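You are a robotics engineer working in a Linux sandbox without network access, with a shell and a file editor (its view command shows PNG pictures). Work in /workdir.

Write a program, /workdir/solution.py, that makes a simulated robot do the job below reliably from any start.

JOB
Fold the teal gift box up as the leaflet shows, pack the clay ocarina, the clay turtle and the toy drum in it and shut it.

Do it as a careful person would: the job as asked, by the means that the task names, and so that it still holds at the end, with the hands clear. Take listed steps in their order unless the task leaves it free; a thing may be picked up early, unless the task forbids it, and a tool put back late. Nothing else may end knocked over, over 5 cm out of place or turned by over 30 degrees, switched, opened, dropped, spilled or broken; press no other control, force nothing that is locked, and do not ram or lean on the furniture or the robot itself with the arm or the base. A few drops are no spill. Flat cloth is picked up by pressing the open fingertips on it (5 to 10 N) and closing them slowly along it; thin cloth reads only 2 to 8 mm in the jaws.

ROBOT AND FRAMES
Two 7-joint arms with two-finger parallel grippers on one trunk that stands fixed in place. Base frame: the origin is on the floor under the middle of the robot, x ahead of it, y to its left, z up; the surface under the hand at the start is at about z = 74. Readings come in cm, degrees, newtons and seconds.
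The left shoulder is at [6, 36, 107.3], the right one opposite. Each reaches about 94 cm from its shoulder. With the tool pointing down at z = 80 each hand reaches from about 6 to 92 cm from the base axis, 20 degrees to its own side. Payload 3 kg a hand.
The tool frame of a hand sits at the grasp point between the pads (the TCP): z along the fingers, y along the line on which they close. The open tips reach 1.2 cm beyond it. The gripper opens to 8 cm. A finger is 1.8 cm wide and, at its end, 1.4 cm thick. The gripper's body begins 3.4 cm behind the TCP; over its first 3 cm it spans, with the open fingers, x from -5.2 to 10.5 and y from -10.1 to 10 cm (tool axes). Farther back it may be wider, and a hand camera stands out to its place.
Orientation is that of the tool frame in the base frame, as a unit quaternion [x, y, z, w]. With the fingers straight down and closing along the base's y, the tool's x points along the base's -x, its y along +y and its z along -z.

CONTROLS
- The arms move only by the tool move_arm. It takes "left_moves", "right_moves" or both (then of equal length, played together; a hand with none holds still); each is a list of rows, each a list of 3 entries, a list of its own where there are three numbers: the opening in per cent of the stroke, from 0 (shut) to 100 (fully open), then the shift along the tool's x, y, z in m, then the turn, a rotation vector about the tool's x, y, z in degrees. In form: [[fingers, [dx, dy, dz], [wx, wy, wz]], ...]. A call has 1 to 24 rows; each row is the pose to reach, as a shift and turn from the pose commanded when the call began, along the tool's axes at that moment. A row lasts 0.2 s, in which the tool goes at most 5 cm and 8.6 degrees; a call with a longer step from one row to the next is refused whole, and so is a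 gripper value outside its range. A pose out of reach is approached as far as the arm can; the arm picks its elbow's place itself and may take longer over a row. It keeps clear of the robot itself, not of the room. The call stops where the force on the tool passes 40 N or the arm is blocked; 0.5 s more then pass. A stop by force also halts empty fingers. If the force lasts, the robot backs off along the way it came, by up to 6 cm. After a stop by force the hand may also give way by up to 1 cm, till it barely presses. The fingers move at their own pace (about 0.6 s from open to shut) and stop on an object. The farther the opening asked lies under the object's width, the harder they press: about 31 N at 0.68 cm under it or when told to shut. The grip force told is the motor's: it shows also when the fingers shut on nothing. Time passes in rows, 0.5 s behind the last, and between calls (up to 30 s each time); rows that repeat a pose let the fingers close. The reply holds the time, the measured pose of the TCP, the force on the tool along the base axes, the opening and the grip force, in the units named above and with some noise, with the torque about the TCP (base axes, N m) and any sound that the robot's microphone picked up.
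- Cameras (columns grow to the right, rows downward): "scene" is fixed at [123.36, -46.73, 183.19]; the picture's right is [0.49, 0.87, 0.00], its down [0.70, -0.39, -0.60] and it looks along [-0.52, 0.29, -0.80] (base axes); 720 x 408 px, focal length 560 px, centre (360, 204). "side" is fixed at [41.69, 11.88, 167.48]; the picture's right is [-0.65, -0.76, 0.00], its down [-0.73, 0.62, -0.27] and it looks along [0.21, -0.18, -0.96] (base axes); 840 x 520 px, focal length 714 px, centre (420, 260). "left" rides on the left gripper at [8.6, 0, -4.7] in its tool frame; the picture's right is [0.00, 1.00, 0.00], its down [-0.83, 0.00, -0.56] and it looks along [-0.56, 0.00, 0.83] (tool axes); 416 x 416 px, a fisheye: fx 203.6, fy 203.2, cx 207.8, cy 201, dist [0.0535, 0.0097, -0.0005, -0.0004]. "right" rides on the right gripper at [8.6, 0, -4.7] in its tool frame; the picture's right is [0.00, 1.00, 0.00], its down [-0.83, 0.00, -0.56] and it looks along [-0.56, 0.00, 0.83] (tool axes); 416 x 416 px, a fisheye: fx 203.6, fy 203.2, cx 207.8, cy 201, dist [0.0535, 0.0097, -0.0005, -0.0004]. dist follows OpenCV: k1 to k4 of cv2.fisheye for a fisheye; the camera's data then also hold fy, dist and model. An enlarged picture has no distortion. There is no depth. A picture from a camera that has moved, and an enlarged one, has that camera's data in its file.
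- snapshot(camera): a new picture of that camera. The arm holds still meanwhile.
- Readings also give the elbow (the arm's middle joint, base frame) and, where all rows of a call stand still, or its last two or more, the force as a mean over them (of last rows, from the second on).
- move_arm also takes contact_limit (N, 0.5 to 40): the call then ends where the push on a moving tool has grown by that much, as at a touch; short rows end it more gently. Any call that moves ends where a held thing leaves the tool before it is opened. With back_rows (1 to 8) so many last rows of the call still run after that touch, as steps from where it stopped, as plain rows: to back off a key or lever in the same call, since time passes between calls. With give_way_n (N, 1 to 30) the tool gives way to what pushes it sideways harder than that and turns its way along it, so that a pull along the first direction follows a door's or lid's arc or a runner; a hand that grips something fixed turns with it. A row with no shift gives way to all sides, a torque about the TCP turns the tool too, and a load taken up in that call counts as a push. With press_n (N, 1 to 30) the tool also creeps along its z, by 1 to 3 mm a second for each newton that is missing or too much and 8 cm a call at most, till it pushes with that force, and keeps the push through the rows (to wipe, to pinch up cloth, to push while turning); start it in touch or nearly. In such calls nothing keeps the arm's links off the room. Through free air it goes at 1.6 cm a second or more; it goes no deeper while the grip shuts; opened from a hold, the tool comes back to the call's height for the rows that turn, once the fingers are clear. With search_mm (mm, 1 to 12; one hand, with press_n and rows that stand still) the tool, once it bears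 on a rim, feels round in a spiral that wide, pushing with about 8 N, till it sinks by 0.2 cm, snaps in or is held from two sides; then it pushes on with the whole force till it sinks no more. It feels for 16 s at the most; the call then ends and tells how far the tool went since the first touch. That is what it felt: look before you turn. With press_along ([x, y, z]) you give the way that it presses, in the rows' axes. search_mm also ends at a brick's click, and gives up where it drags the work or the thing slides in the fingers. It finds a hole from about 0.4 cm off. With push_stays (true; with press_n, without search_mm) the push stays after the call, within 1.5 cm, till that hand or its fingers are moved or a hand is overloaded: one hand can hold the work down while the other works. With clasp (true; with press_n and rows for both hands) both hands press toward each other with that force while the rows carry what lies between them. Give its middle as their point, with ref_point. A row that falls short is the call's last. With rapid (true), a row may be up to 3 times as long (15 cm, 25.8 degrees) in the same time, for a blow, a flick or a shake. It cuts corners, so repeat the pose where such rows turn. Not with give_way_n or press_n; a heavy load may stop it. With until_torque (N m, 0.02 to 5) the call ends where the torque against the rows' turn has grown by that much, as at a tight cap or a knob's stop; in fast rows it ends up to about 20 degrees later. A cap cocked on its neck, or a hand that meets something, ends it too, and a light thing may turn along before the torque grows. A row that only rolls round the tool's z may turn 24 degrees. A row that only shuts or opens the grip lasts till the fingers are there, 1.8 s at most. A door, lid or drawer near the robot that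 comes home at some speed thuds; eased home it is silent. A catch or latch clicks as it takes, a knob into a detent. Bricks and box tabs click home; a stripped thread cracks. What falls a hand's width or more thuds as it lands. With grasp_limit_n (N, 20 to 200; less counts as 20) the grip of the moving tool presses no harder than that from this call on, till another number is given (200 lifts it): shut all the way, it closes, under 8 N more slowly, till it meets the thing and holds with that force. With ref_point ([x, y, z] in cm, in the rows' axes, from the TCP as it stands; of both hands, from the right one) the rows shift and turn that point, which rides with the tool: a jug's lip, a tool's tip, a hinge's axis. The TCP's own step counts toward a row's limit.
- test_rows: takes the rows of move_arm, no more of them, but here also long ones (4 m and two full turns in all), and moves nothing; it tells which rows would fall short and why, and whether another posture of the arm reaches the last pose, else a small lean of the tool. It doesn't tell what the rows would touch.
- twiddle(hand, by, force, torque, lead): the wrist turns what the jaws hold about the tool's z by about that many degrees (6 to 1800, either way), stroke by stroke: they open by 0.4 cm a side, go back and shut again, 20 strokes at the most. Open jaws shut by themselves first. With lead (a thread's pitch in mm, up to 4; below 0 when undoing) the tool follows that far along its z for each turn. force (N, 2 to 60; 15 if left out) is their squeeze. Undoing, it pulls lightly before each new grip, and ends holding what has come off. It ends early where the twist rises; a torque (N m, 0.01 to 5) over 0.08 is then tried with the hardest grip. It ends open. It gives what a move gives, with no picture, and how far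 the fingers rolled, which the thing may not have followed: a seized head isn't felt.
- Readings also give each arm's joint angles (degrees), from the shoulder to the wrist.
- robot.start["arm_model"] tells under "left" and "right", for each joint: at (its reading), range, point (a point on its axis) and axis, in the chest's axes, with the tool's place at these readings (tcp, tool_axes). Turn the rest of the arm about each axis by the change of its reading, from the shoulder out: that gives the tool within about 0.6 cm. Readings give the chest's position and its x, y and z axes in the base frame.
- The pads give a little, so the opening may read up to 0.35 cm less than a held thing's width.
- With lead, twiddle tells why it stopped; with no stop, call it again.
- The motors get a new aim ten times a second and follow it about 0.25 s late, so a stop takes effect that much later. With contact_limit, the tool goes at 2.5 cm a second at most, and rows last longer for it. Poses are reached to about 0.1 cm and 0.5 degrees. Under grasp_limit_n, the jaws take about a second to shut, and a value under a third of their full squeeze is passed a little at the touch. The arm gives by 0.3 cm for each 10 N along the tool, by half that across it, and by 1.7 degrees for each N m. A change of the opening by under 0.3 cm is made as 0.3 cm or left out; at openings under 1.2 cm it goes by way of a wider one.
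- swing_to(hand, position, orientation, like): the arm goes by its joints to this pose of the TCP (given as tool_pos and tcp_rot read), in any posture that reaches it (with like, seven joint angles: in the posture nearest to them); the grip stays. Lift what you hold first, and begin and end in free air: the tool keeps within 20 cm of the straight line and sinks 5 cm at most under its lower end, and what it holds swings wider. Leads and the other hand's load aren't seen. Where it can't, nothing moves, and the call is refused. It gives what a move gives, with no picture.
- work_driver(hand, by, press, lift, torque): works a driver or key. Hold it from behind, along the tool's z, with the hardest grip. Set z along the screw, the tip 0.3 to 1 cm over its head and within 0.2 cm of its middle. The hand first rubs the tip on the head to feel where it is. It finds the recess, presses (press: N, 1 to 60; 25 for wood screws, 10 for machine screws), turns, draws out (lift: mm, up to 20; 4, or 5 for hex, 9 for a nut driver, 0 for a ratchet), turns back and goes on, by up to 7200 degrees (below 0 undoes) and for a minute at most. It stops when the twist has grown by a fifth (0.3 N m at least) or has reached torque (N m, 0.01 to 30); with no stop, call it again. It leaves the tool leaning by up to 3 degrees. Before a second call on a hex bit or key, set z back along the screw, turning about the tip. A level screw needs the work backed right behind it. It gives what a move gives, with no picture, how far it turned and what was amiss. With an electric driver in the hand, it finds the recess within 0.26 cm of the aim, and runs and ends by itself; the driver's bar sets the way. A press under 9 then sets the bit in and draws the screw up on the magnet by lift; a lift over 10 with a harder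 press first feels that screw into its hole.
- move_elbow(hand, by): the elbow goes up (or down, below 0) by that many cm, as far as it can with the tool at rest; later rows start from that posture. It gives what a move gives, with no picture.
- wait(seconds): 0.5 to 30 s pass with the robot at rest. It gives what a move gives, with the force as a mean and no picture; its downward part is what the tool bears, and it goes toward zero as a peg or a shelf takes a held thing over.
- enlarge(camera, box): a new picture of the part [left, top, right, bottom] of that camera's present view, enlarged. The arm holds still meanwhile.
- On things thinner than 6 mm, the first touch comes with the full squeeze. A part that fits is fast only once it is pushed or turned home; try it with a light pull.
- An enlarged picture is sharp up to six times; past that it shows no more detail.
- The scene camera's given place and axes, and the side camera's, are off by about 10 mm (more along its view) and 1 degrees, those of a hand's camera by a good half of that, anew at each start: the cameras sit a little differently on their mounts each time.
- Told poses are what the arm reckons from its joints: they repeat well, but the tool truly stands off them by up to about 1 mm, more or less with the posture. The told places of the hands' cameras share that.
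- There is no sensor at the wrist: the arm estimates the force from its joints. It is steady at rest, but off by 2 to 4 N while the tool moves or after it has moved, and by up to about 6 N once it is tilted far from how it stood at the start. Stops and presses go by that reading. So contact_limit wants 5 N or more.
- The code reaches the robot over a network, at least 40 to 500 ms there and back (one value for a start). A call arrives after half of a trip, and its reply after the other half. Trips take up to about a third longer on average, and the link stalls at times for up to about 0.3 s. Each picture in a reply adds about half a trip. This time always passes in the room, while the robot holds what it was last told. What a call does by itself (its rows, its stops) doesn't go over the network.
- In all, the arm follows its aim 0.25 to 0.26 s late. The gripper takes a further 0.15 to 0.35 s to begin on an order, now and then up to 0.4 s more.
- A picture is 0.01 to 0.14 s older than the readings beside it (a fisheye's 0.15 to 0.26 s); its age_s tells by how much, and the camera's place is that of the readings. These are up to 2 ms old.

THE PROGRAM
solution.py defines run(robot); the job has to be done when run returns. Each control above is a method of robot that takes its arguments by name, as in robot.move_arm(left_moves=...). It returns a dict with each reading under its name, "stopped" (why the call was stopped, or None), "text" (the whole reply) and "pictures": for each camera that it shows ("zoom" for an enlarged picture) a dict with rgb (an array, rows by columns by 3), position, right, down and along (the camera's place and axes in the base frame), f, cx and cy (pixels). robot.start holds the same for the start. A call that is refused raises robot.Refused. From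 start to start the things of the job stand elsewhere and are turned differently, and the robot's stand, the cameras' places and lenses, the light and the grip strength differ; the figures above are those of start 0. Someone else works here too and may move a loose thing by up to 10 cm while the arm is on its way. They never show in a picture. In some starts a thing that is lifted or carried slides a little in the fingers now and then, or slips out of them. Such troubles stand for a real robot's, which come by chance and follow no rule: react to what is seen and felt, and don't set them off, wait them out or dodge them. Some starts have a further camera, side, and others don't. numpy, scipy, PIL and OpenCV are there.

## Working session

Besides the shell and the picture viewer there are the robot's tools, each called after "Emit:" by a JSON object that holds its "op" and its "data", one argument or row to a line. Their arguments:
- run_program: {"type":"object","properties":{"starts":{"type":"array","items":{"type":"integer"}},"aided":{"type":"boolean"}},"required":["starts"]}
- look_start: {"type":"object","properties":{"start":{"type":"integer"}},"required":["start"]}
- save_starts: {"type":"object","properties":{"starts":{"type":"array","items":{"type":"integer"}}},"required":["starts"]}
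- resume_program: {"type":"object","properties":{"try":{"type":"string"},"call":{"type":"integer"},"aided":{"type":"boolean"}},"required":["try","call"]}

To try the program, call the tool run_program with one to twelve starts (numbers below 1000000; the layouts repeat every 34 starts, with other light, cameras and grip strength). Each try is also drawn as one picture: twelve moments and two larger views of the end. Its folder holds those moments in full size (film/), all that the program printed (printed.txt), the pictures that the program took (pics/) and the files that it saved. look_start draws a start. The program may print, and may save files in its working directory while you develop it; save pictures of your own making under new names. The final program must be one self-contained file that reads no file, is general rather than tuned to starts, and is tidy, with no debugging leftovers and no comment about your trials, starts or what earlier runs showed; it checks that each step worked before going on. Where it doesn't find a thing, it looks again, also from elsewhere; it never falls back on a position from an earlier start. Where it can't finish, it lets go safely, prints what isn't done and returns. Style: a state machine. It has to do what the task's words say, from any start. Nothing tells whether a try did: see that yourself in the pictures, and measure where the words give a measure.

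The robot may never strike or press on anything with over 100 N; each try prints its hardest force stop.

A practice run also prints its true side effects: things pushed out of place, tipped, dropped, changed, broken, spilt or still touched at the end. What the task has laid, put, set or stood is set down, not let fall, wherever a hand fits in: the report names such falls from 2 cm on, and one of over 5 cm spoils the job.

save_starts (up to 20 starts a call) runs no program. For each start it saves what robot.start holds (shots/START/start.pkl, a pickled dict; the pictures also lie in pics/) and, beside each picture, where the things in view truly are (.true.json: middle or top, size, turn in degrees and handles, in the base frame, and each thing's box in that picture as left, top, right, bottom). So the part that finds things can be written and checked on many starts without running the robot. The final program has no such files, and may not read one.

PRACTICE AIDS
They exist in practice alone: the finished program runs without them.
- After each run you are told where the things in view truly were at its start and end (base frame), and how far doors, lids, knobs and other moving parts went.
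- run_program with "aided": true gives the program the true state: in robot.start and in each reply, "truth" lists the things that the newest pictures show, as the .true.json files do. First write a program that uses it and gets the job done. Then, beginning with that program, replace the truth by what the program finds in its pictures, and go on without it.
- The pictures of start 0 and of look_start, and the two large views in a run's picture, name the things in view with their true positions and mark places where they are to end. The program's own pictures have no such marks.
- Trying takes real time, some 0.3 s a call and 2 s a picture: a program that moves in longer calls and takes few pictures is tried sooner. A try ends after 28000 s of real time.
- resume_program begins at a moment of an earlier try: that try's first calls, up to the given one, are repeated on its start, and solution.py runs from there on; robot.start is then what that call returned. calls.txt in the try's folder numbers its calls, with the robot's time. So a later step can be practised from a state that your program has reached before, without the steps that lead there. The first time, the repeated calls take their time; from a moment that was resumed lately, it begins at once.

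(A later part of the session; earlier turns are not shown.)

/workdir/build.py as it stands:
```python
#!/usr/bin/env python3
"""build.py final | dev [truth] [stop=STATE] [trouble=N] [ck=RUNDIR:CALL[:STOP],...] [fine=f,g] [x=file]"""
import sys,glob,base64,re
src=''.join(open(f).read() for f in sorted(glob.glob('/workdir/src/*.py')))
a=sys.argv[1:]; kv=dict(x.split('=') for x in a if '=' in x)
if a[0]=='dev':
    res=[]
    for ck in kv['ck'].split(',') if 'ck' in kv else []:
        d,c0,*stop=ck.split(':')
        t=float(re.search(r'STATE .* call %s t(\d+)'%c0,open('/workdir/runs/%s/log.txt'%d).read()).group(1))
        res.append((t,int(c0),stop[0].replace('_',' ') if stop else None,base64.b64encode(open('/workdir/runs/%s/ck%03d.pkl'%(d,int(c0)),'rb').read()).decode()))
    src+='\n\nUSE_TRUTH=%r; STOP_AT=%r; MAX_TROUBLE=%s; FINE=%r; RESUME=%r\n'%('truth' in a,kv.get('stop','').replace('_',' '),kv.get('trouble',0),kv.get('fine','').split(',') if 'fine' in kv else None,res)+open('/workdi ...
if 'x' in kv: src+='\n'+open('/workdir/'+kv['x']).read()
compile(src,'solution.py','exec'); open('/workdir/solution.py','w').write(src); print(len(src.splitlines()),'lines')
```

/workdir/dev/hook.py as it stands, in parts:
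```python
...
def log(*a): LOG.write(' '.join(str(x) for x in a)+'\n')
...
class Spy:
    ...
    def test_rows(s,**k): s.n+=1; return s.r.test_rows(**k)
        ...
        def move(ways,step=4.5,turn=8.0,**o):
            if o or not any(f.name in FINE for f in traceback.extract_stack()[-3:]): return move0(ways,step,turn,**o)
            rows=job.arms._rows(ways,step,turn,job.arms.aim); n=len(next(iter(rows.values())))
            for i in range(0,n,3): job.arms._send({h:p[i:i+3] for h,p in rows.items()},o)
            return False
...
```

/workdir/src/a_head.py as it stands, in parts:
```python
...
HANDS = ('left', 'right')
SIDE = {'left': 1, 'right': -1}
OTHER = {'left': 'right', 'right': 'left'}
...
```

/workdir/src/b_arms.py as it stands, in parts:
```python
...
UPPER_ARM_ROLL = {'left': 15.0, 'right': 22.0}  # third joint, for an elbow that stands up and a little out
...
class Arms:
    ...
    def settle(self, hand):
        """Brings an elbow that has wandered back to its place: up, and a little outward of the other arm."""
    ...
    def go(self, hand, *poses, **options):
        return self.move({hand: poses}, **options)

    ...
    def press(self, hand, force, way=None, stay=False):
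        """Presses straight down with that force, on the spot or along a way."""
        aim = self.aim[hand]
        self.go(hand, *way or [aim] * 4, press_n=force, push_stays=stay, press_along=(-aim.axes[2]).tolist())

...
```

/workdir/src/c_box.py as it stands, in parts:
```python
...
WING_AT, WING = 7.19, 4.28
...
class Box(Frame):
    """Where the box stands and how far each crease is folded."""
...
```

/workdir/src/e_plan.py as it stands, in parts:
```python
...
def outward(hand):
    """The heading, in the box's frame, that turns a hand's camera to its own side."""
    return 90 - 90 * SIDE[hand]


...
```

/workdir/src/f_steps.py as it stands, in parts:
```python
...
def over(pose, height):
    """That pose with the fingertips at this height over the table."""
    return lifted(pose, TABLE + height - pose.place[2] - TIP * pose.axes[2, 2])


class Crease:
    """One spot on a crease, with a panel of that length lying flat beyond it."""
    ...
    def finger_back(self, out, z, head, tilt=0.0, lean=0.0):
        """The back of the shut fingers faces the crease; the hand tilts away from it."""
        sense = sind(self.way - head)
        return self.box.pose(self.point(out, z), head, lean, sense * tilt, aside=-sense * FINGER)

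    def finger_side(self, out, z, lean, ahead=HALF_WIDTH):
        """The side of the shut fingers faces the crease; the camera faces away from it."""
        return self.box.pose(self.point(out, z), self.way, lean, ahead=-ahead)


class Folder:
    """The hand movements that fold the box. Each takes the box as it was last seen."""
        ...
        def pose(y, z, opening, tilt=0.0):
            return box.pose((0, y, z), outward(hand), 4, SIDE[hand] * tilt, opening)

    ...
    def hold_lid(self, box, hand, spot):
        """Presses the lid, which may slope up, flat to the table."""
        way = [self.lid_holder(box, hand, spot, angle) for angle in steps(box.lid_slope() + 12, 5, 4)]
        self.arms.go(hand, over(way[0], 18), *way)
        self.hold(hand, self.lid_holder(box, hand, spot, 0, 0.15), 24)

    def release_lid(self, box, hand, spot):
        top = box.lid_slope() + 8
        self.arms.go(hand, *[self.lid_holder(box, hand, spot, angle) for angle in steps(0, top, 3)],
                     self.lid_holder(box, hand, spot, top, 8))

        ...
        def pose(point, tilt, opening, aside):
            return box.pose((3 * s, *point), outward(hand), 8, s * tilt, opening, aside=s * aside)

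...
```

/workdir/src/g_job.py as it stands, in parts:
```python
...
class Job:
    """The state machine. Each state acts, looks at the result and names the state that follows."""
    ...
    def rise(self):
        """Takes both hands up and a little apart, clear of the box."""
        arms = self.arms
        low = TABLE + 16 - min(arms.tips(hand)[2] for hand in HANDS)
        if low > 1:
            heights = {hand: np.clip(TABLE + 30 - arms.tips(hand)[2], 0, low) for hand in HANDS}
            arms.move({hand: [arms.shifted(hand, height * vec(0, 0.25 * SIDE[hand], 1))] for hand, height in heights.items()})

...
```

```bash
cd /workdir && cat dev/probe.py; cat dev/x5.py; grep -h -B2 -A1 "blocked" runs/05*/log.txt | cut -c1-220 | grep -v FULL
```

```text
import re
class Dry(Arms):
    def __init__(s,real):
        s.aim=dict(real.aim); s.track=[]; s.n=0; s.stale=set()
    def _send(s,rows,o):
        for i in range(len(next(iter(rows.values())))):
            for h in rows: s.aim[h]=rows[h][i]
            s.track.append(dict(s.aim))
        return False
    def measured(s,h): return s.aim[h]
    def opening(s,h): return 0.3
    def touch(s,h,goal,step=0): 
        a=s.aim[h]; return s.go(h,a._replace(place=(a.place+goal.place)/2)) and False
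    def force(s,h): return np.zeros(3)
class DryFolder(Folder):
    def lift_edge(s,hand,crease,head,bite,top=48):
        a=s.arms; e=crease.length
        a.go(hand,over(crease.finger_back(e+.9,0,head),a.tips(hand)[2]-TABLE),crease.finger_back(e+.9,0,head),crease.finger_back(*crease.on_panel(top,e),head,15),crease.finger_back(e+1,2.2,head,10))
def feat(t): return np.concatenate([np.r_[t[h].place,t[h].place-20*t[h].axes[:,2],t[h].place+10*t[h].axes[:,0]] for h in HANDS])
def thin(track,n=24):
    P=np.array([feat(t) for t in track]); keep=[0,len(P)-1]
    while len(keep)<n+1:
        best=(0.3,None)
        for a,b in zip(keep,keep[1:]):
            if b-a<2: continue
            d=P[b]-P[a]; q=P[a+1:b]-P[a]; t=np.clip(q@d/max(d@d,1e-9),0,1); e=np.linalg.norm(q-t[:,None]*d,axis=1)
            if e.max()>best[0]: best=(e.max(),a+1+int(e.argmax()))
        if best[1] is None: break
        keep=sorted(keep+[best[1]])
    return [track[i] for i in keep[1:]]
def probe(robot,arms,box,name,fn,keep=1.0):
    d=Dry(arms); d.track.append(dict(d.aim))
    try: fn(DryFolder(d))
    except Failed as e: pass
    tr=thin(d.track); moves={}
    for h in HANDS:
        place,axes,_=arms.aim[h]
        moves[h+'_moves']=[[float(np.clip(t[h].opening*12.5,0,100)),((t[h].place-place)@axes/100).tolist(),np.degrees(Rotation.from_matrix(axes.T@t[h].axes).as_rotvec()).tolist()] for t in tr]
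    try: text=robot.test_rows(**moves)['text']
    except robot.Refused as e: return name+':REFUSED '+str(e)[:60]
    out=[]
    for line in text.split('\n'):
        for row,why,by,deg in re.findall(r'row (\d+)[ :(]+([^;]*); short by ([\d.]+) cm and ([\d.]+)',line):
            h='left' if line.startswith('left') else 'right'; t=tr[int(row)-1]
            out.append((float(by)+float(deg)/5,'%s r%s %s %s/%s L%s R%s'%(h[0],row,why[-14:],by,deg,np.round(box.local(t['left'].place)),np.round(box.local(t['right'].place)))))
    if not out and 'short' in text and 'none' not in text.lower(): return name+':? '+text[:200]
    return name+':'+max(out)[1] if out and max(out)[0]>0.15 else ''
import re
class Dry(Arms):
    def __init__(s,real):
        s.aim=dict(real.aim); s.track=[]; s.n=0; s.stale=set()
    def _send(s,rows,o):
        for i in range(len(next(iter(rows.values())))):
            for h in rows: s.aim[h]=rows[h][i]
            s.track.append(dict(s.aim))
        return False
    def measured(s,h): return s.aim[h]
    def opening(s,h): return 0.3
    def touch(s,h,goal,step=0): 
        a=s.aim[h]; return s.go(h,a._replace(place=(a.place+goal.place)/2)) and False
    def force(s,h): return np.zeros(3)
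class DryFolder(Folder):
    def lift_edge(s,hand,crease,head,bite,top=48):
        a=s.arms; e=crease.length
        a.go(hand,over(crease.finger_back(e+.9,0,head),a.tips(hand)[2]-TABLE),crease.finger_back(e+.9,0,head),crease.finger_back(*crease.on_panel(top,e),head,15),crease.finger_back(e+1,2.2,head,10))
def feat(t): return np.concatenate([np.r_[t[h].place,t[h].place-20*t[h].axes[:,2],t[h].place+10*t[h].axes[:,0]] for h in HANDS])
def thin(track,n=24):
    P=np.array([feat(t) for t in track]); keep=[0,len(P)-1]
    while len(keep)<n+1:
        best=(0.3,None)
        for a,b in zip(keep,keep[1:]):
            if b-a<2: continue
            d=P[b]-P[a]; q=P[a+1:b]-P[a]; t=np.clip(q@d/max(d@d,1e-9),0,1); e=np.linalg.norm(q-t[:,None]*d,axis=1)
            if e.max()>best[0]: best=(e.max(),a+1+int(e.argmax()))
        if best[1] is None: break
        keep=sorted(keep+[best[1]])
    return [track[i] for i in keep[1:]]
def probe(robot,arms,box,name,fn,keep=1.0):
    d=Dry(arms); d.track.append(dict(d.aim))
    try: fn(DryFolder(d))
    except Failed as e: pass
    tr=thin(d.track); moves={}
    for h in HANDS:
        place,axes,_=arms.aim[h]
        moves[h+'_moves']=[[float(np.clip(t[h].opening*12.5,0,100)),((t[h].place-place)@axes/100).tolist(),np.degrees(Rotation.from_matrix(axes.T@t[h].axes).as_rotvec()).tolist()] for t in tr]
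    try: text=robot.test_rows(**moves)['text']
    except robot.Refused as e: return name+':REFUSED '+str(e)[:60]
    out=[]
    for line in text.split('\n'):
        for row,why,by,deg in re.findall(r'row (\d+)[ :(]+([^;]*); short by ([\d.]+) cm and ([\d.]+)',line):
            h='left' if line.startswith('left') else 'right'; t=tr[int(row)-1]
            out.append((float(by)+float(deg)/5,'%s r%s %s %s/%s L%s R%s'%(h[0],row,why[-14:],by,deg,np.round(box.local(t['left'].place)),np.round(box.local(t['right'].place)))))
    if not out and 'short' in text and 'none' not in text.lower(): return name+':? '+text[:200]
    return name+':'+max(out)[1] if out and max(out)[0]>0.15 else ''

def run(robot):
    spy=Spy(robot); job=Job(spy); spy.job=job; arms=job.arms
    for yaw,x,y in PLACES:
        box=Box(x,y,yaw); f,l=roles(box)
        try:
            arms.move({h:[box.pose((15*SIDE[h],8,28),outward(h),opening=8)] for h in HANDS})
            for h in HANDS: arms.settle(h)
        except Exception as e: log('EXC',e)
        def flap(hand,hl,hu,wl,hy=16.8):
            def fn(F):
                a=F.arms; o=OTHER[hand]; s=SIDE[hand]
                hp=box.pose((-s*hu,hy,0.5),outward(o),hl,0,4); a.go(o,over(hp,18),hp)
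                P=lambda u,y,z,t=0,ll=wl: box.pose((s*u,y,z),outward(hand),ll,s*t)
                a.go(hand,P(13,32.6,14),P(13,32.6,4),P(4.4,32.6,4),P(4.4,32,0),P(4.4,29.7,3,15),P(4.4,26.1,3.2,10,8),P(4.4,29.7,3,15),P(4.4,29.7,7,15),P(13,32.6,12))
            return fn
        def wing(hand,hl,hu,hy,head,roll=0):
            def fn(F):
                a=F.arms; o=OTHER[hand]; s=SIDE[hand]
                hp=box.pose((-s*hu,hy,0.5),outward(o),hl,0,4); a.go(o,over(hp,18),hp)
                P=lambda u,z,t=0: box.pose((s*u,20.2,z),head,0,(-s if head==90 else s)*t)
                Q=lambda u,z: box.pose((s*u,20.2,z),outward(hand),9)
                a.go(hand,Q(17,14),Q(15,4),P(15,4),P(13.7,0),P(11,3,15),P(13.5,2.2,10),Q(13.4,2.2),Q(13,0.5),Q(8,3.2),Q(4.8,0.6),Q(9,3),Q(9,7),Q(18,16))
            return fn
        tests={}
        for v in ((10,4.4,0),(18,5.2,0),(18,5.2,4)): tests['flap %s'%(v,)]=flap(l,*v)
        for h in HANDS:
            for v in ((10,4.4,19,90),(10,4.4,19,270),(7,4.7,19,90)): tests['wing %s %s'%(h,v)]=wing(h,*v)
        b1=box.refolded(dict.fromkeys(SIDES+EARS+FRONT,90.)); b2=b1.refolded({'back wall':23,'lid':6,'flap':50})
        tests.update({'raiseB':lambda F:F.raise_back(b1),'shut':lambda F:F.shut(b2)})
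        log('PLACE',yaw,x,y)
        for n,fn in tests.items():
            o=probe(robot,arms,box,n,fn)
            if o: log('    ',o)
PLACES=[(90,x,y) for y in (-3,-9,-15,-22) for x in (58,61,64)]+[(270,x,y) for x,y in ((40,-2),(43,-2),(46,-10),(41,-16),(46,-16))]
  319 t727 push_over/send  R(-5.43 20.20 2.09|-2 1 3|0.0) box -0.0 0.3 t14 rw=142
  320 t728 push_over/send  R(-5.27 20.23 1.87|0 2 3|0.0) box -0.0 0.3 t14 rw=147
  321 t729 push_over/send*  R(-5.20 20.18 1.76|-0 -0 2|0.0) box -0.0 0.3 t14 rw=150 stopped in row 4 (left hand): the arm was blocked (hand on something outside); the commanded pose is now the measured one
## Trouble with wings: stopped in row 4 (left hand): the arm was blocked (hand on something outside); the commanded pose is now the measured one
  322 t731 let_go/send  L(4.71 18.99 1.46|-1 -1 1|4.0) R(-5.17 20.18 3.63|1 -0 -1|0.0) box -0.3 -0.6 t10 rw=85
--
  310 t694 push_over/send  R(-11.89 20.26 0.29|1 0 -2|0.0) box 0.1 0.9 t27 
  311 t700 push_over/send  R(-5.55 20.14 2.27|-2 -0 3|0.0) box 0.1 0.9 t27 rw=138
  312 t702 push_over/send*  R(-4.82 20.11 1.12|-2 -1 2|0.0) box 0.1 0.9 t27 rw=162 stopped in row 6 (left hand): the arm was blocked (hand on something outside); the commanded pose is now the measured one
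## Trouble with wings: stopped in row 6 (left hand): the arm was blocked (hand on something outside); the commanded pose is now the measured one
  313 t703 let_go/send  L(4.70 19.53 1.49|-0 1 1|4.0) R(-4.82 20.09 2.99|3 -0 -1|0.0) box 0.2 -0.2 t27 rw=89
```

View /workdir/runs/052_start36/film/10_680s.png

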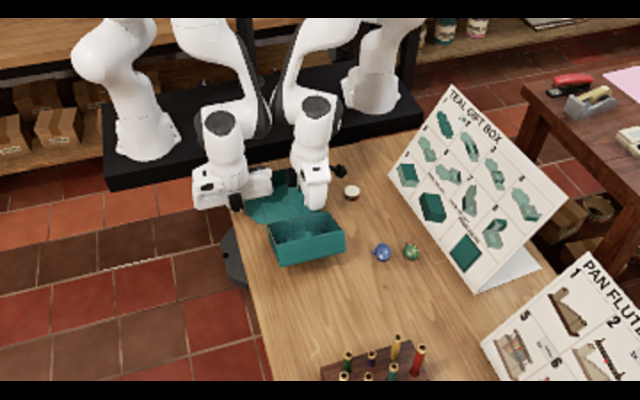

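```bash
cd /workdir && cat > dev/x6.py <<'E'
import re
def rows_of(arms,track):
    moves={}
    for h in HANDS:
        place,axes,_=arms.aim[h]
        moves[h+'_moves']=[[float(np.clip(t[h].opening*12.5,0,100)),((t[h].place-place)@axes/100).tolist(),np.degrees(Rotation.from_matrix(axes.T@t[h].axes).as_rotvec()).tolist()] for t in track]
    return moves
def run(robot):
    spy=Spy(robot); job=Job(spy); spy.job=job; arms=job.arms
    first=True
    for yaw,x,y in [(90,59.9,-2.9),(90,60,-15),(270,43,-5)]:
        box=Box(x,y,yaw)
        arms.move({h:[box.pose((15*SIDE[h],8,28),outward(h),opening=8)] for h in HANDS})
        for h in HANDS: arms.settle(h)
        log('PLACE',yaw,x,y)
        for hand in HANDS:
            s=SIDE[hand]; o=OTHER[hand]
            for hl,hy,wl,wy in ((7,19.6,9,20.2),(7,19.6,14,20.2),(12,19.6,9,20.2),(12,19.6,14,20.2),(7,22.5,9,19.2),(7,19.6,9,22.3),(7,19.6,20,20.2)):
                hp=box.pose((-s*4.7,hy,0.5),outward(o),hl,0,4)
                Q=lambda u,z: box.pose((s*u,wy,z),outward(hand),wl)
                us=list(np.arange(7,2.4,-0.25))
                track=[{o:over(hp,18),hand:Q(17,14)},{o:hp,hand:Q(15,4)},{o:hp,hand:Q(9,3)}]+[{o:hp,hand:Q(u,1.5)} for u in us]
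                text=robot.test_rows(**rows_of(arms,track))['text']
                bad=re.findall(r'row (\d+)[ :(]+([^;]*); short by ([\d.]+) cm and ([\d.]+)',text)
                if first: log(text[:900]); first=False
                log('  ',hand,hl,hy,wl,wy,[(us[int(r)-4] if int(r)>3 else r,w[-14:],b) for r,w,b,d in bad[:2]])
E
./build.py dev x=dev/x6.py
```

```text
1643 lines
```

Emit:
{"op": "run_program", "data": {
  "starts": [36],
  "aided": true
}}

```text
start 36: the program ran to its end; ended at 18 s after 46 calls; force stops 0; side effects: none; picture: runs/053_start36/film.png
truly, at the start (base frame, cm): teal gift box middle [59.5, -3.9, 74.1], turned 91.0 degrees; clay ocarina middle [64.4, 14.5, 75.1], turned -19.0 degrees; teal gift box inside top [59.3, -3.9, 74.3], turned 91.0 degrees; clay turtle middle [65.9, 21.5, 75.1], turned 170.0 degrees; toy drum middle [43.8, 14.4, 75.1], turned 152.0 degrees; leaflet middle [59.8, 38.0, 87.3], turned 5.0 degrees; teal gift box left side middle [59.7, -14.1, 74.1], turned to -0.0 degrees (shut 90.0, open 0.0); teal gift box left front ear middle [69.5, -13.9, 74.1], turned to -0.0 degrees (shut 90.0, open 0.0); teal gift box front wall middle [69.2, -3.7, 74.1], turned to -0.0 degrees (shut 90.0, open 0.0); teal gift box wall top middle [72.1, -3.6, 74.1], turned to -0.0 degrees (shut 90.0, open 0.0); teal gift box left back ear middle [50.0, -14.4, 74.1], turned to 0.0 degrees (shut 90.0, open 0.0); teal gift box back wall middle [49.7, -4.2, 74.1], turned to -0.0 degrees (shut 90.0, open 0.0); teal gift box inner wall middle [74.9, -3.5, 74.1], turned to 0.0 degrees (shut 90.0, open 0.0); teal gift box right side middle [59.2, 6.3, 74.1], turned to -0.0 degrees (shut 90.0, open 0.0);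 teal gift box right front ear middle [68.9, 6.5, 74.1], turned to -0.0 degrees (shut 90.0, open 0.0); teal gift box right back ear middle [49.5, 6.0, 74.1], turned to 0.0 degrees (shut 90.0, open 0.0)
truly, at the end (base frame, cm): teal gift box middle [59.5, -3.9, 74.1], turned 91.0 degrees; clay ocarina middle [64.4, 14.5, 75.1], turned -19.0 degrees; teal gift box inside top [59.3, -3.9, 74.3], turned 91.0 degrees; clay turtle middle [65.9, 21.5, 75.1], turned 170.0 degrees; toy drum middle [43.8, 14.4, 75.1], turned 152.0 degrees; teal gift box right back ear middle [49.5, 6.0, 74.1], turned to 0.0 degrees (shut 90.0, open 0.0); teal gift box left back ear middle [50.0, -14.4, 74.1], turned to 0.0 degrees (shut 90.0, open 0.0); teal gift box right side middle [59.2, 6.3, 74.1], turned to -0.0 degrees (shut 90.0, open 0.0); teal gift box left side middle [59.7, -14.1, 74.1], turned to -0.0 degrees (shut 90.0, open 0.0); teal gift box right lid wing middle [40.0, 4.7, 74.1], turned to 0.0 degrees (shut 90.0, open 0.0); teal gift box left lid wing middle [40.5, -13.5, 74.1], turned to 0.0 degrees (shut 90.0, open 0.0); teal gift box back wall middle [49.7, -4.2, 74.1], turned to -0.0 degrees (shut 90.0, open 0.0); teal gift box lid middle [40.5, -4.4, 74.1], turned to 0.0 degrees (shut 90.0, open 0.0); teal gift box right front ear middle [68.9, 6.5, 74.1], turned to -0.0 degrees (shut 90.0, open 0.0); teal gift box left front ear middle [69.5, -13.9, 74.1], turned to -0.0 degrees (shut 90.0, open 0.0); leaflet middle [59.8, 38.0, 87.3], turned 5.0 degrees
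truly, parts that move: teal gift box left side turns from 90 (shut) to 0 (open) degrees: -0 at the start, -0 to -0 on the way, -0 at the end; teal gift box left front ear turns from 90 (shut) to 0 (open) degrees: -0 at the start, -0 to -0 on the way, -0 at the end; teal gift box front wall turns from 90 (shut) to 0 (open) degrees: -0 at the start, -0 to -0 on the way, -0 at the end; teal gift box wall top turns from 90 (shut) to 0 (open) degrees: -0 at the start, -0 to -0 on the way, -0 at the end; teal gift box left back ear turns from 90 (shut) to 0 (open) degrees: 0 at the start, 0 to 0 on the way, 0 at the end; teal gift box back wall turns from 90 (shut) to 0 (open) degrees: -0 at the start, -0 to -0 on the way, -0 at the end; teal gift box inner wall turns from 90 (shut) to 0 (open) degrees: 0 at the start, 0 to 0 on the way, 0 at the end; teal gift box right side turns from 90 (shut) to 0 (open) degrees: -0 at the start, -0 to -0 on the way, -0 at the end
```

```bash
cd /workdir && cut -c1-260 runs/053_start36/log.txt | grep -v -E "^  [0-9]+ t"
```

```text
PLACE 90 59.9 -2.9
every row is in reach
   left 7 19.6 9 20.2 []
   left 7 19.6 14 20.2 []
   left 12 19.6 9 20.2 []
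   left 12 19.6 14 20.2 []
   left 7 22.5 9 19.2 []
   left 7 19.6 9 22.3 []
   left 7 19.6 20 20.2 []
   right 7 19.6 9 20.2 []
   right 7 19.6 14 20.2 []
   right 12 19.6 9 20.2 []
   right 12 19.6 14 20.2 []
   right 7 22.5 9 19.2 []
   right 7 19.6 9 22.3 []
   right 7 19.6 20 20.2 []
PLACE 90 60 -15
   left 7 19.6 9 20.2 []
   left 7 19.6 14 20.2 []
   left 12 19.6 9 20.2 [(np.float64(7.0), ' the other arm', '1.5')]
   left 12 19.6 14 20.2 [(np.float64(5.75), ' the other arm', '0.4')]
   left 7 22.5 9 19.2 []
   left 7 19.6 9 22.3 [(np.float64(3.5), ' the other arm', '0.4')]
   left 7 19.6 20 20.2 []
   right 7 19.6 9 20.2 []
   right 7 19.6 14 20.2 []
   right 12 19.6 9 20.2 []
   right 12 19.6 14 20.2 []
   right 7 22.5 9 19.2 []
   right 7 19.6 9 22.3 []
   right 7 19.6 20 20.2 []
PLACE 270 43 -5
   left 7 19.6 9 20.2 []
   left 7 19.6 14 20.2 []
   left 12 19.6 9 20.2 []
   left 12 19.6 14 20.2 []
   left 7 22.5 9 19.2 []
   left 7 19.6 9 22.3 []
   left 7 19.6 20 20.2 []
   right 7 19.6 9 20.2 []
   right 7 19.6 14 20.2 []
   right 12 19.6 9 20.2 []
   right 12 19.6 14 20.2 []
   right 7 22.5 9 19.2 []
   right 7 19.6 9 22.3 []
   right 7 19.6 20 20.2 []
```

```bash
cd /workdir && cat > dev/x7.py <<'E'
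import re
def rows_of(arms,h,track):
    place,axes,_=arms.aim[h]
    return {h+'_moves':[[float(np.clip(t.opening*12.5,0,100)),((t.place-place)@axes/100).tolist(),np.degrees(Rotation.from_matrix(axes.T@t.axes).as_rotvec()).tolist()] for t in track]}
def fold_wing(self, box, hand):
    arms=self.arms; robot=arms.robot; s=SIDE[hand]
    crease, spot = Crease(box, outward(hand), WING_AT, WING, (0, 20.2)), (4.7, 19.6, 7)
    self.hold_lid(box, OTHER[hand], spot)
    arms.go(hand, crease.finger_side(WING + 4.5, 14, 9), crease.finger_side(WING + 2.5, 4, 9))
    def test():
        log('Q',arms.reply['left_joint angles'],arms.reply['right_joint angles'],arms.reply['left_elbow'],arms.reply['right_elbow'])
        for wl,wy in ((9,20.2),(4,20.2),(14,20.2),(20,20.2),(9,22.3),(9,18.5)):
            Q=lambda u,z: box.pose((s*u,wy,z),outward(hand),wl)
            us=list(np.arange(7,2.4,-0.25))
            text=robot.test_rows(**rows_of(arms,hand,[Q(9,3)]+[Q(u,1.5) for u in us]))['text']
            bad=re.findall(r'row (\d+)[ :(]+([^;]*); short by ([\d.]+) cm and ([\d.]+)',text)
            log('  ',hand,wl,wy,[(float(us[int(r)-2]) if int(r)>1 else r,w[-30:],b) for r,w,b,d in bad[:2]])
    test()
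    Q=lambda u,z,wl=9,wy=20.2: box.pose((s*u,wy,z),outward(hand),wl)
    for wl,wy in ((9,20.2),(14,20.2),(9,22.3),(4,20.2)):
        arms.go(hand,Q(8,2,wl,wy))
        try:
            for u in np.arange(6.4,3.9,-0.3):
                arms.go(hand,Q(u,1.5,wl,wy))
            log('OK',wl,wy)
        except Failed as e:
            log('FAILED',wl,wy,u,e); test()
            arms.go(hand,Q(8,2,wl,wy)); arms.press(OTHER[hand],24,stay=True)
    raise StopIteration
Folder.fold_wing=fold_wing
E
./build.py dev ck=052_start36:295 x=dev/x7.py
```

```text
1647 lines
```

Emit:
{"op": "resume_program", "data": {
  "try": "052_start36",
  "call": 295,
  "aided": true
}}

```text
start 36: the program ran to its end; ended at 715 s after 61 calls; force stops 0; side effects: gift box lid is still touched; picture: runs/054_start36/film.png
truly, at the start (base frame, cm): teal gift box middle [59.5, -3.9, 74.1], turned 91.0 degrees; clay ocarina middle [64.4, 14.5, 75.1], turned -19.0 degrees; teal gift box inside top [59.3, -3.9, 74.3], turned 91.0 degrees; clay turtle middle [65.9, 21.5, 75.1], turned 170.0 degrees; toy drum middle [43.8, 14.4, 75.1], turned 152.0 degrees; leaflet middle [59.8, 38.0, 87.3], turned 5.0 degrees; teal gift box left side middle [59.7, -14.1, 74.1], turned to -0.0 degrees (shut 90.0, open 0.0); teal gift box left front ear middle [69.5, -13.9, 74.1], turned to -0.0 degrees (shut 90.0, open 0.0); teal gift box front wall middle [69.2, -3.7, 74.1], turned to -0.0 degrees (shut 90.0, open 0.0); teal gift box wall top middle [72.1, -3.6, 74.1], turned to -0.0 degrees (shut 90.0, open 0.0); teal gift box left back ear middle [50.0, -14.4, 74.1], turned to 0.0 degrees (shut 90.0, open 0.0); teal gift box back wall middle [49.7, -4.2, 74.1], turned to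 -0.0 degrees (shut 90.0, open 0.0); teal gift box inner wall middle [74.9, -3.5, 74.1], turned to 0.0 degrees (shut 90.0, open 0.0); teal gift box right side middle [59.2, 6.3, 74.1], turned to -0.0 degrees (shut 90.0, open 0.0); teal gift box right front ear middle [68.9, 6.5, 74.1], turned to -0.0 degrees (shut 90.0, open 0.0); teal gift box right back ear middle [49.5, 6.0, 74.1], turned to 0.0 degrees (shut 90.0, open 0.0)
truly, at the end (base frame, cm): teal gift box middle [59.0, -2.8, 77.4], turned 89.0 degrees; clay ocarina middle [64.4, 14.5, 75.1], turned -19.0 degrees; teal gift box inside top [58.8, -2.8, 77.5], turned 89.0 degrees; clay turtle middle [65.9, 21.5, 75.1], turned 170.0 degrees; toy drum middle [43.8, 14.4, 75.1], turned 152.0 degrees; teal gift box right lid wing middle [40.7, 4.7, 76.1], turned to 88.6 degrees (shut 90.0, open 0.0); teal gift box lid middle [40.9, -2.6, 74.1], turned to 0.0 degrees (shut 90.0, open 0.0); teal gift box left lid wing middle [40.4, -11.7, 74.2], turned to 0.8 degrees (shut 90.0, open 0.0); teal gift box lid flap middle [32.8, -2.4, 75.7], turned to 47.5 degrees (shut 90.0, open 0.0); teal gift box back wall middle [50.1, -2.7, 74.2], turned to 27.1 degrees (shut 90.0, open 0.0); teal gift box right back ear middle [51.5, 2.2, 76.5], turned to 82.9 degrees (shut 90.0, open 0.0); teal gift box left back ear middle [51.4, -7.5, 76.5], turned to 83.8 degrees (shut 90.0, open 0.0); teal gift box right side middle [58.0, 4.9, 79.7], turned to 88.8 degrees (shut 90.0, open 0.0); teal gift box left side middle [57.7, -10.5, 79.7], turned to 89.5 degrees (shut 90.0, open 0.0); teal gift box inner wall middle [63.6, -2.9, 82.7], turned to 96.3 degrees (shut 90.0, open 0.0); teal gift box wall top middle [62.8, -2.9, 85.1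], turned to 82.8 degrees (shut 90.0, open 0.0)
truly, parts that move: teal gift box left side turns from 90 (shut) to 0 (open) degrees: -0 at the start, -0 to 90.1 on the way, 89.5 at the end; teal gift box left front ear turns from 90 (shut) to 0 (open) degrees: -0 at the start, -0 to -0 on the way, -0 at the end; teal gift box front wall turns from 90 (shut) to 0 (open) degrees: -0 at the start, -0 to 89.8 on the way, 89.5 at the end; teal gift box wall top turns from 90 (shut) to 0 (open) degrees: -0 at the start, -0 to 82.8 on the way, 82.8 at the end; teal gift box left back ear turns from 90 (shut) to 0 (open) degrees: 0 at the start, 0 to 89.4 on the way, 83.8 at the end; teal gift box back wall turns from 90 (shut) to 0 (open) degrees: -0 at the start, -1.2 to 86.5 on the way, 27.1 at the end; teal gift box inner wall turns from 90 (shut) to 0 (open) degrees: 0 at the start, 0 to 96.4 on the way, 96.3 at the end; teal gift box right side turns from 90 (shut) to 0 (open) degrees: -0 at the start, -0 to 88.9 on the way, 88.8 at the end
```

```bash
cd /workdir && cut -c1-200 runs/054_start36/log.txt
```

```text
STATE wings call 295 t659
  296 t664 hold_lid/send  L(4.80 19.47 1.45|-0 0 1|4.0) box 0.1 0.6 t22 iw=96
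  297 t665 hold/send  L(4.78 19.45 1.13|-0 -1 1|4.0) box 0.1 0.7 t24 
  298 t666 touch/send*  L(4.75 19.52 0.39|0 -1 2|4.0) box 0.1 0.9 t27 
  299 t668 press/send  L(4.75 19.52 0.34|5 5 24|4.0) box 0.1 0.9 t27 
  300 t671 fold_wing/send  R(-14.78 20.19 3.84|2 -1 0|0.0) box 0.1 0.9 t27 
Q [37.6, 27.9, 7.0, 140.3, 12.2, 7.5, -59.0] [6.0, 14.2, 24.1, 158.5, 28.3, 4.6, -88.3] [22.8, 21.8, 131.43] [20.61, -31.08, 136.11]
   right 9 20.2 []
   right 4 20.2 []
   right 14 20.2 []
   right 20 20.2 []
   right 9 22.3 []
   right 9 18.5 []
  307 t675 fold_wing/send  R(-8.03 20.20 2.11|2 -0 -1|0.0) box 0.1 0.9 t27 
  308 t676 fold_wing/send  R(-6.43 20.19 1.53|-0 -0 -0|0.0) box 0.1 0.9 t27 
  309 t677 fold_wing/send  R(-6.15 20.11 1.60|-0 0 0|0.0) box 0.1 0.9 t27 
FULL "time_s: 678.2\nleft_tool_pos: [40.44, 2.2, 75.58]\nleft_tcp_rot: [0.71, 0.702, -0.041, 0.042]\nleft_contact_force: [-4.7, 4.5, 23.9]\nleft_still pressing with: 24\nleft_torque: [0.31, -0.23, 0.3
  310 t678 fold_wing/send*  R(-6.14 20.13 1.60|-0 0 0|0.0) box 0.1 0.9 t27  stopped in row 1 (left hand): the arm was blocked (hand on something outside); the commanded pose is now the measured one
FAILED 9 20.2 5.800000000000001 stopped in row 1 (left hand): the arm was blocked (hand on something outside); the commanded pose is now the measured one
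Q [37.6, 27.9, 7.0, 140.3, 12.2, 7.5, -59.0] [20.9, 22.7, 17.3, 150.3, 16.2, 2.7, -68.9] [22.8, 21.81, 131.39] [23.3, -26.82, 133.41]
   right 9 20.2 []
   right 4 20.2 []
   right 14 20.2 []
   right 20 20.2 []
   right 9 22.3 []
   right 9 18.5 []
  317 t681 fold_wing/send  R(-7.98 20.19 1.97|3 1 -1|0.0) box 0.1 0.9 t27 
  318 t682 press/send  L(4.74 19.51 0.34|5 5 24|4.0) box 0.1 0.9 t27 
  319 t683 fold_wing/send  R(-7.99 20.29 2.05|2 -1 -2|0.0) box 0.1 0.9 t27 
  320 t684 fold_wing/send  R(-6.44 20.22 1.46|-0 0 0|0.0) box 0.1 0.9 t27 
  321 t685 fold_wing/send  R(-6.08 20.16 1.50|-0 1 -1|0.0) box 0.1 0.9 t27 
  322 t686 fold_wing/send  R(-5.82 20.25 1.55|0 -0 -1|0.0) box 0.1 0.9 t27 
  323 t687 fold_wing/send  R(-5.55 20.18 1.55|0 1 -1|0.0) box 0.1 0.9 t27 
  324 t688 fold_wing/send  R(-5.26 20.23 1.47|1 1 -0|0.0) box 0.1 0.9 t27 
  325 t689 fold_wing/send  R(-4.96 20.24 1.52|1 1 0|0.0) box 0.1 0.9 t27 
  326 t690 fold_wing/send  R(-4.62 20.23 1.56|1 -0 -0|0.0) box 0.1 0.9 t27  q [37.5, 27.9, 7.1, 140.3, 12.2, 7.5, -59.0] [9.1, 25.9, 28.1, 150.4, 13.7, -1.6, -69.2] the right forearm leant on somethin
  327 t691 fold_wing/send  R(-4.34 20.15 1.55|1 -0 0|0.0) box 0.1 0.9 t27 
  328 t692 fold_wing/send  R(-4.31 20.15 1.58|1 1 0|0.0) box 0.1 0.9 t27  q [37.4, 28.0, 7.1, 140.3, 12.1, 7.4, -58.9] [10.0, 26.0, 27.6, 149.9, 13.8, -1.3, -68.7] the left forearm leant on something,
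OK 14 20.2
  329 t693 fold_wing/send  R(-7.97 22.33 2.06|2 -2 -0|0.0) box 0.1 0.9 t27  q [37.5, 27.9, 7.1, 140.3, 12.2, 7.4, -59.0] [14.6, 20.3, 22.5, 155.9, 13.2, -0.2, -67.3] the left forearm leant on somethin
  330 t694 fold_wing/send  R(-6.44 22.33 1.55|1 -0 -2|0.0) box 0.1 0.9 t27 
  331 t695 fold_wing/send  R(-6.14 22.28 1.61|0 2 -1|0.0) box 0.1 0.9 t27 
  332 t696 fold_wing/send  R(-5.82 22.33 1.53|0 0 -2|0.0) box 0.1 0.9 t27 
  333 t697 fold_wing/send  R(-5.53 22.26 1.53|1 1 -1|0.0) box 0.1 0.9 t27 
  334 t698 fold_wing/send  R(-5.25 22.32 1.57|-0 -1 -1|0.0) box 0.1 0.9 t27 
  335 t698 fold_wing/send  R(-4.91 22.26 1.56|0 1 0|0.0) box 0.1 0.9 t27 
  336 t699 fold_wing/send  R(-4.65 22.34 1.52|0 1 -0|0.0) box 0.1 0.9 t27 
  337 t700 fold_wing/send  R(-4.27 22.34 1.55|-0 -0 -0|0.0) box 0.1 0.9 t27 
FULL "time_s: 701.2\nleft_tool_pos: [40.46, 2.18, 75.58]\nleft_tcp_rot: [0.71, 0.702, -0.042, 0.042]\nleft_contact_force: [-2.9, 3.7, 23.4]\nleft_still pressing with: 24\nleft_torque: [0.3, -0.22, 0.3
  338 t701 fold_wing/send*  R(-4.29 22.34 1.56|-0 -0 -1|0.0) box 0.1 0.9 t27  stopped in row 1 (left hand): the arm was blocked (hand on something outside); the commanded pose is now the measured one
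FAILED 9 22.3 4.000000000000002 stopped in row 1 (left hand): the arm was blocked (hand on something outside); the commanded pose is now the measured one
Q [37.5, 27.9, 7.1, 140.3, 12.2, 7.4, -58.9] [23.3, 22.6, 18.1, 151.6, 12.9, 1.0, -62.7] [22.91, 21.8, 131.4] [22.79, -26.01, 133.52]
   right 9 20.2 []
   right 4 20.2 []
   right 14 20.2 []
   right 20 20.2 []
   right 9 22.3 []
   right 9 18.5 []
  345 t704 fold_wing/send  R(-7.95 22.36 2.02|1 -0 -0|0.0) box 0.1 0.9 t27 
  346 t705 press/send  L(4.72 19.49 0.34|4 3 23|4.0) box 0.1 0.9 t27 
  347 t706 fold_wing/send  R(-8.00 20.16 2.00|1 1 -2|0.0) box 0.1 0.9 t27 
  348 t707 fold_wing/send  R(-6.43 20.15 1.49|1 1 -0|0.0) box 0.1 0.9 t27 
  349 t708 fold_wing/send  R(-6.13 20.12 1.47|2 0 -0|0.0) box 0.1 0.9 t27 
  350 t709 fold_wing/send  R(-5.89 20.17 1.50|-1 1 -1|0.0) box 0.1 0.9 t27 
  351 t710 fold_wing/send  R(-5.53 20.10 1.53|0 1 -1|0.0) box 0.1 0.9 t27 
  352 t711 fold_wing/send  R(-5.21 20.10 1.52|0 1 -1|0.0) box 0.1 0.9 t27 
  353 t712 fold_wing/send  R(-4.89 20.17 1.52|1 1 -1|0.0) box 0.1 0.9 t27 
  354 t713 fold_wing/send  R(-4.66 20.12 1.50|-0 0 -0|0.0) box 0.1 0.9 t27 
  355 t714 fold_wing/send  R(-4.39 20.15 1.50|-2 -0 -0|0.0) box 0.1 0.9 t27 
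  356 t715 fold_wing/send  R(-4.24 20.18 1.52|-7 -1 1|0.0) box 0.1 0.9 t27 
OK 4 20.2
STOPPED
END t715 lw=89 rw=1 lbe=83 rbe=84 f=48 ls=89 rs=90 l=0 bw=27 wt=83 iw=96
```

```bash
cd /workdir && grep -E "leant" runs/054_start36/log.txt | cut -c150-420; cat > dev/x7.py <<'E'
import re
def fold_wing(self, box, hand):
    arms=self.arms; robot=arms.robot; s=SIDE[hand]
    def q(): log('Q',arms.reply['left_joint angles'],arms.reply['right_joint angles'],arms.reply['left_elbow'],arms.reply['right_elbow'])
    for roll in (35,50):
        UPPER_ARM_ROLL.update(left=roll,right=roll)
        JOB.rise()
        arms.move({h:[box.pose((15*SIDE[h],10,28),outward(h),opening=8)]*2 for h in HANDS})
        for h in HANDS: arms.settle(h); arms.settle(h)
        q()
        crease, spot = Crease(box, outward(hand), WING_AT, WING, (0, 20.2)), (4.7, 19.6, 7)
        self.hold_lid(box, OTHER[hand], spot)
        arms.go(hand, crease.finger_side(WING + 4.5, 14, 9), crease.finger_side(WING + 2.5, 4, 9))
        q()
        arms.go(hand, crease.finger_back(WING + 2.2, 4, 90))
        arms.go(hand, crease.finger_back(WING + 0.2, 2, 90))
        q()
        Q=lambda u,z,wl=9,wy=20.2: box.pose((s*u,wy,z),outward(hand),wl)
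        arms.go(hand,Q(13,2))
        for wl,wy in ((9,20.2),):
            arms.go(hand,Q(8,2,wl,wy))
            try:
                for u in np.arange(6.4,4.2,-0.5):
                    arms.go(hand,Q(u,1.5,wl,wy))
                log('OK',wl,wy)
            except Failed as e:
                log('FAILED',wl,wy,u,e)
            q()
            arms.go(hand,Q(8,2,wl,wy),Q(9,8),Q(18,16))
        self.release_lid(box, OTHER[hand], spot)
        q()
    raise StopIteration
Folder.fold_wing=fold_wing
E
./build.py dev ck=052_start36:295 x=dev/x7.py
```

```text
7, -1.6, -69.2] the right forearm leant on something, up to 17 N
, -1.3, -68.7] the left forearm leant on something, up to 21 N
.2, -0.2, -67.3] the left forearm leant on something, up to 21 N
1650 lines
```

Emit:
{"op": "resume_program", "data": {
  "try": "052_start36",
  "call": 295,
  "aided": true
}}

```text
start 36: the program ran to its end; ended at 731 s after 38 calls; force stops 0; side effects: none; picture: runs/055_start36/film.png
truly, at the start (base frame, cm): teal gift box middle [59.5, -3.9, 74.1], turned 91.0 degrees; clay ocarina middle [64.4, 14.5, 75.1], turned -19.0 degrees; teal gift box inside top [59.3, -3.9, 74.3], turned 91.0 degrees; clay turtle middle [65.9, 21.5, 75.1], turned 170.0 degrees; toy drum middle [43.8, 14.4, 75.1], turned 152.0 degrees; leaflet middle [59.8, 38.0, 87.3], turned 5.0 degrees; teal gift box left side middle [59.7, -14.1, 74.1], turned to -0.0 degrees (shut 90.0, open 0.0); teal gift box left front ear middle [69.5, -13.9, 74.1], turned to -0.0 degrees (shut 90.0, open 0.0); teal gift box front wall middle [69.2, -3.7, 74.1], turned to -0.0 degrees (shut 90.0, open 0.0); teal gift box wall top middle [72.1, -3.6, 74.1], turned to -0.0 degrees (shut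 90.0, open 0.0); teal gift box left back ear middle [50.0, -14.4, 74.1], turned to 0.0 degrees (shut 90.0, open 0.0); teal gift box back wall middle [49.7, -4.2, 74.1], turned to -0.0 degrees (shut 90.0, open 0.0); teal gift box inner wall middle [74.9, -3.5, 74.1], turned to 0.0 degrees (shut 90.0, open 0.0); teal gift box right side middle [59.2, 6.3, 74.1], turned to -0.0 degrees (shut 90.0, open 0.0); teal gift box right front ear middle [68.9, 6.5, 74.1], turned to -0.0 degrees (shut 90.0, open 0.0); teal gift box right back ear middle [49.5, 6.0, 74.1], turned to 0.0 degrees (shut 90.0, open 0.0)
truly, at the end (base frame, cm): teal gift box middle [59.8, -2.8, 74.1], turned 89.0 degrees; clay ocarina middle [64.4, 14.5, 75.1], turned -19.0 degrees; teal gift box inside top [59.6, -2.8, 74.3], turned 89.0 degrees; clay turtle middle [65.9, 21.5, 75.1], turned 170.0 degrees; toy drum middle [43.8, 14.4, 75.1], turned 152.0 degrees; teal gift box right lid wing middle [42.7, 4.7, 81.1], turned to 88.6 degrees (shut 90.0, open 0.0); teal gift box lid middle [42.1, -2.6, 79.3], turned to -0.3 degrees (shut 90.0, open 0.0); teal gift box right back ear middle [52.7, 2.2, 76.8], turned to 82.9 degrees (shut 90.0, open 0.0); teal gift box lid flap middle [35.5, -2.5, 84.2], turned to 47.5 degrees (shut 90.0, open 0.0); teal gift box back wall middle [50.4, -2.7, 75.3], turned to 26.0 degrees (shut 90.0, open 0.0); teal gift box left lid wing middle [41.7, -11.7, 79.4], turned to 0.8 degrees (shut 90.0, open 0.0); teal gift box left back ear middle [52.6, -7.5, 76.7], turned to 83.8 degrees (shut 90.0, open 0.0); teal gift box right side middle [59.9, 4.9, 76.7], turned to 88.8 degrees (shut 90.0, open 0.0); teal gift box left side middle [59.7, -10.5, 76.7], turned to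 89.5 degrees (shut 90.0, open 0.0); teal gift box wall top middle [66.7, -2.9, 79.3], turned to 82.8 degrees (shut 90.0, open 0.0); teal gift box inner wall middle [66.3, -2.9, 76.8], turned to 96.3 degrees (shut 90.0, open 0.0)
truly, parts that move: teal gift box left side turns from 90 (shut) to 0 (open) degrees: -0 at the start, -0 to 89.5 on the way, 89.5 at the end; teal gift box left front ear turns from 90 (shut) to 0 (open) degrees: -0 at the start, -0 to -0 on the way, -0 at the end; teal gift box front wall turns from 90 (shut) to 0 (open) degrees: -0 at the start, -0 to -0 on the way, -0 at the end; teal gift box wall top turns from 90 (shut) to 0 (open) degrees: -0 at the start, -0 to 82.8 on the way, 82.8 at the end; teal gift box left back ear turns from 90 (shut) to 0 (open) degrees: 0 at the start, 0 to 83.9 on the way, 83.8 at the end; teal gift box back wall turns from 90 (shut) to 0 (open) degrees: -0 at the start, -0 to 27.5 on the way, 26 at the end; teal gift box inner wall turns from 90 (shut) to 0 (open) degrees: 0 at the start, 0 to 96.3 on the way, 96.3 at the end; teal gift box right side turns from 90 (shut) to 0 (open) degrees: -0 at the start, -0 to 88.8 on the way, 88.8 at the end
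```

```bash
cd /workdir && cut -c1-260 runs/055_start36/log.txt
```

```text
STATE wings call 295 t659
  296 t661 fold_wing/send  L(15.08 9.97 27.94|-0 1 -0|7.9) R(-14.92 9.96 28.07|-0 1 -2|8.0) 
  297 t663 swing left [17.6, -5.6, 10.6, 131.1, 1.0, 54.3, -63.1] [-2.7, -6.4, 30.6, 131.0, 3.8, 54.4, -65.1] 
Q [-2.7, -6.4, 30.6, 131.0, 3.8, 54.4, -65.1] [-5.5, -11.4, 27.6, 136.0, 6.3, 53.8, -71.8] [9.82, 32.01, 139.5] [7.29, -32.3, 139.7]
  298 t667 hold_lid/send  L(4.66 19.56 1.51|0 0 2|4.0) box 0.1 0.6 t21 iw=96
  299 t668 hold/send  L(4.71 19.56 1.14|0 -0 1|4.0) box 0.1 0.7 t24 
  300 t670 touch/send*  L(4.71 19.57 0.38|0 0 1|4.0) box 0.1 0.9 t27 
  301 t672 press/send  L(4.71 19.57 0.33|5 6 24|4.0) box 0.1 0.9 t27 
  302 t675 fold_wing/send  R(-14.78 20.00 3.83|1 1 1|0.0) box 0.1 0.9 t27 
Q [27.0, 28.8, 13.6, 140.5, -9.5, 7.1, -42.4] [6.1, 14.4, 23.9, 158.4, 27.8, 4.3, -88.4] [25.0, 24.2, 131.1] [20.7, -31.11, 135.99]
  303 t678 fold_wing/send  R(-14.83 20.05 3.99|1 1 -1|0.0) box 0.1 0.9 t27 
  304 t679 fold_wing/send  R(-12.85 20.00 2.01|-0 1 0|0.0) box 0.1 0.9 t27 
Q [27.0, 28.8, 13.7, 140.5, -9.5, 7.1, -42.4] [56.4, 19.5, -17.3, 153.0, 35.5, 9.4, 5.1] [25.0, 24.2, 131.1] [18.0, -22.4, 134.5]
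  305 t682 fold_wing/send  R(-12.93 19.97 2.03|1 -1 -1|0.0) box 0.1 0.9 t27 
  306 t684 fold_wing/send  R(-7.90 19.97 1.99|1 1 0|0.0) box 0.1 0.9 t27 
  307 t684 fold_wing/send  R(-6.36 19.96 1.52|-1 1 -0|0.0) box 0.1 0.9 t27 
  308 t686 fold_wing/send  R(-5.85 20.02 1.52|-1 0 -2|0.0) box 0.1 0.9 t27 
  309 t686 fold_wing/send  R(-5.41 20.01 1.53|-0 1 -1|0.0) box 0.1 0.9 t27 
  310 t687 fold_wing/send  R(-4.85 19.98 1.45|1 1 0|0.0) box 0.1 0.9 t27 
  311 t688 fold_wing/send  R(-4.40 19.99 1.47|-1 1 0|0.0) box 0.1 0.9 t27 
OK 9 20.2
Q [27.0, 28.8, 13.7, 140.5, -9.6, 7.1, -42.4] [22.8, 23.8, 16.2, 148.7, 10.3, 2.4, -62.6] [24.99, 24.19, 131.09] [23.6, -26.1, 133.0]
  312 t690 fold_wing/send  R(-17.94 20.10 15.89|3 2 -2|0.0) box 0.1 0.9 t27 
  313 t694 release_lid/send  L(4.73 12.74 13.28|0 1 2|4.0) 
     resync left 0.85 0.0
Q [1.0, 27.6, 34.0, 115.1, 6.4, 60.6, -58.7] [2.3, -15.5, 23.3, 162.6, 28.6, 30.4, -89.3] [26.61, 30.98, 132.11] [4.69, -32.8, 139.79]
  314 t695 rise/send  L(5.47 12.66 15.96|0 1 2|4.0) R(-18.65 20.06 18.69|2 0 -2|0.0) 
  315 t696 fold_wing/send  L(14.98 10.00 27.97|0 0 1|8.0) R(-15.01 9.96 28.06|2 1 -1|8.0) 
  316 t698 swing left [-5.1, -6.4, 32.9, 130.9, 4.3, 54.7, -65.3] [-17.0, -7.5, 44.4, 130.7, 6.5, 55.0, -67.0] 
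  317 t699 swing right [-5.3, -11.4, 27.3, 136.2, 6.5, 53.7, -71.9] [-20.7, -13.1, 42.1, 135.4, 10.7, 55.1, -75.1] 
Q [-18.8, -7.8, 46.2, 130.7, 6.9, 55.1, -67.3] [-20.7, -13.1, 42.1, 135.4, 10.7, 55.1, -75.1] [9.2, 30.79, 139.39] [6.8, -30.39, 139.51]
  318 t703 hold_lid/send  L(4.73 19.56 1.49|1 1 1|4.0) box 0.1 0.6 t21 
  319 t704 hold/send  L(4.71 19.55 1.13|-1 -1 1|4.0) box 0.1 0.7 t23 
  320 t706 touch/send*  L(4.68 19.63 0.39|-1 -1 3|4.0) box 0.1 0.9 t26 
  321 t708 press/send  L(4.67 19.62 0.34|3 5 26|4.0) box 0.1 0.9 t26 
  322 t711 fold_wing/send  R(-14.83 20.28 3.89|0 0 0|0.0) box 0.1 0.9 t26 
Q [21.2, 29.8, 17.4, 139.8, -21.5, 8.1, -33.1] [-1.8, 14.6, 28.7, 159.4, 14.4, 4.4, -78.1] [26.11, 25.62, 130.81] [21.09, -32.49, 136.1]
  323 t714 fold_wing/send  R(-14.96 20.23 4.09|0 1 -0|0.0) box 0.1 0.9 t26 
  324 t715 fold_wing/send  R(-12.96 20.30 2.08|0 -0 1|0.0) box 0.1 0.9 t26 
Q [21.1, 29.8, 17.4, 139.9, -21.5, 8.1, -33.1] [50.1, 18.3, -12.9, 154.1, 26.2, 9.2, 12.3] [26.11, 25.62, 130.81] [18.71, -23.67, 134.79]
  325 t718 fold_wing/send  R(-13.07 20.22 2.03|0 1 0|0.0) box 0.1 0.9 t26 
  326 t720 fold_wing/send  R(-8.12 20.23 1.99|1 -1 -0|0.0) box 0.1 0.9 t26 
  327 t721 fold_wing/send  R(-6.54 20.22 1.56|-0 -1 -1|0.0) box 0.1 0.9 t26 
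  328 t722 fold_wing/send  R(-6.02 20.28 1.52|-0 -1 -1|0.0) box 0.1 0.9 t26 
  329 t724 fold_wing/send  R(-5.54 20.20 1.47|1 -0 -0|0.0) box 0.1 0.9 t26 
  330 t724 fold_wing/send  R(-5.06 20.22 1.53|1 0 -1|0.0) box 0.1 0.9 t26 
  331 t726 fold_wing/send  R(-4.50 20.25 1.46|1 1 -1|0.0) box 0.1 0.9 t26 
OK 9 20.2
Q [21.3, 29.8, 17.3, 139.8, -21.5, 8.3, -33.0] [17.6, 24.2, 18.2, 149.1, -5.1, 2.9, -50.2] [26.1, 25.49, 130.8] [24.4, -27.5, 132.9]
  332 t727 fold_wing/send  R(-18.17 20.27 16.03|3 1 -1|0.0) box 0.1 0.9 t26 
  333 t731 release_lid/send  L(4.70 12.70 13.28|-1 1 1|4.0) 
     resync left 0.84 0.0
Q [-7.5, 31.1, 43.2, 115.0, 0.3, 60.5, -54.2] [-13.9, -18.2, 40.4, 161.6, 37.0, 34.3, -95.1] [28.0, 33.2, 131.29] [3.52, -29.89, 139.3]
STOPPED
END t731 lw=89 rw=1 lbe=83 rbe=84 f=48 ls=89 rs=90 l=-0 bw=26 wt=83 iw=96
```

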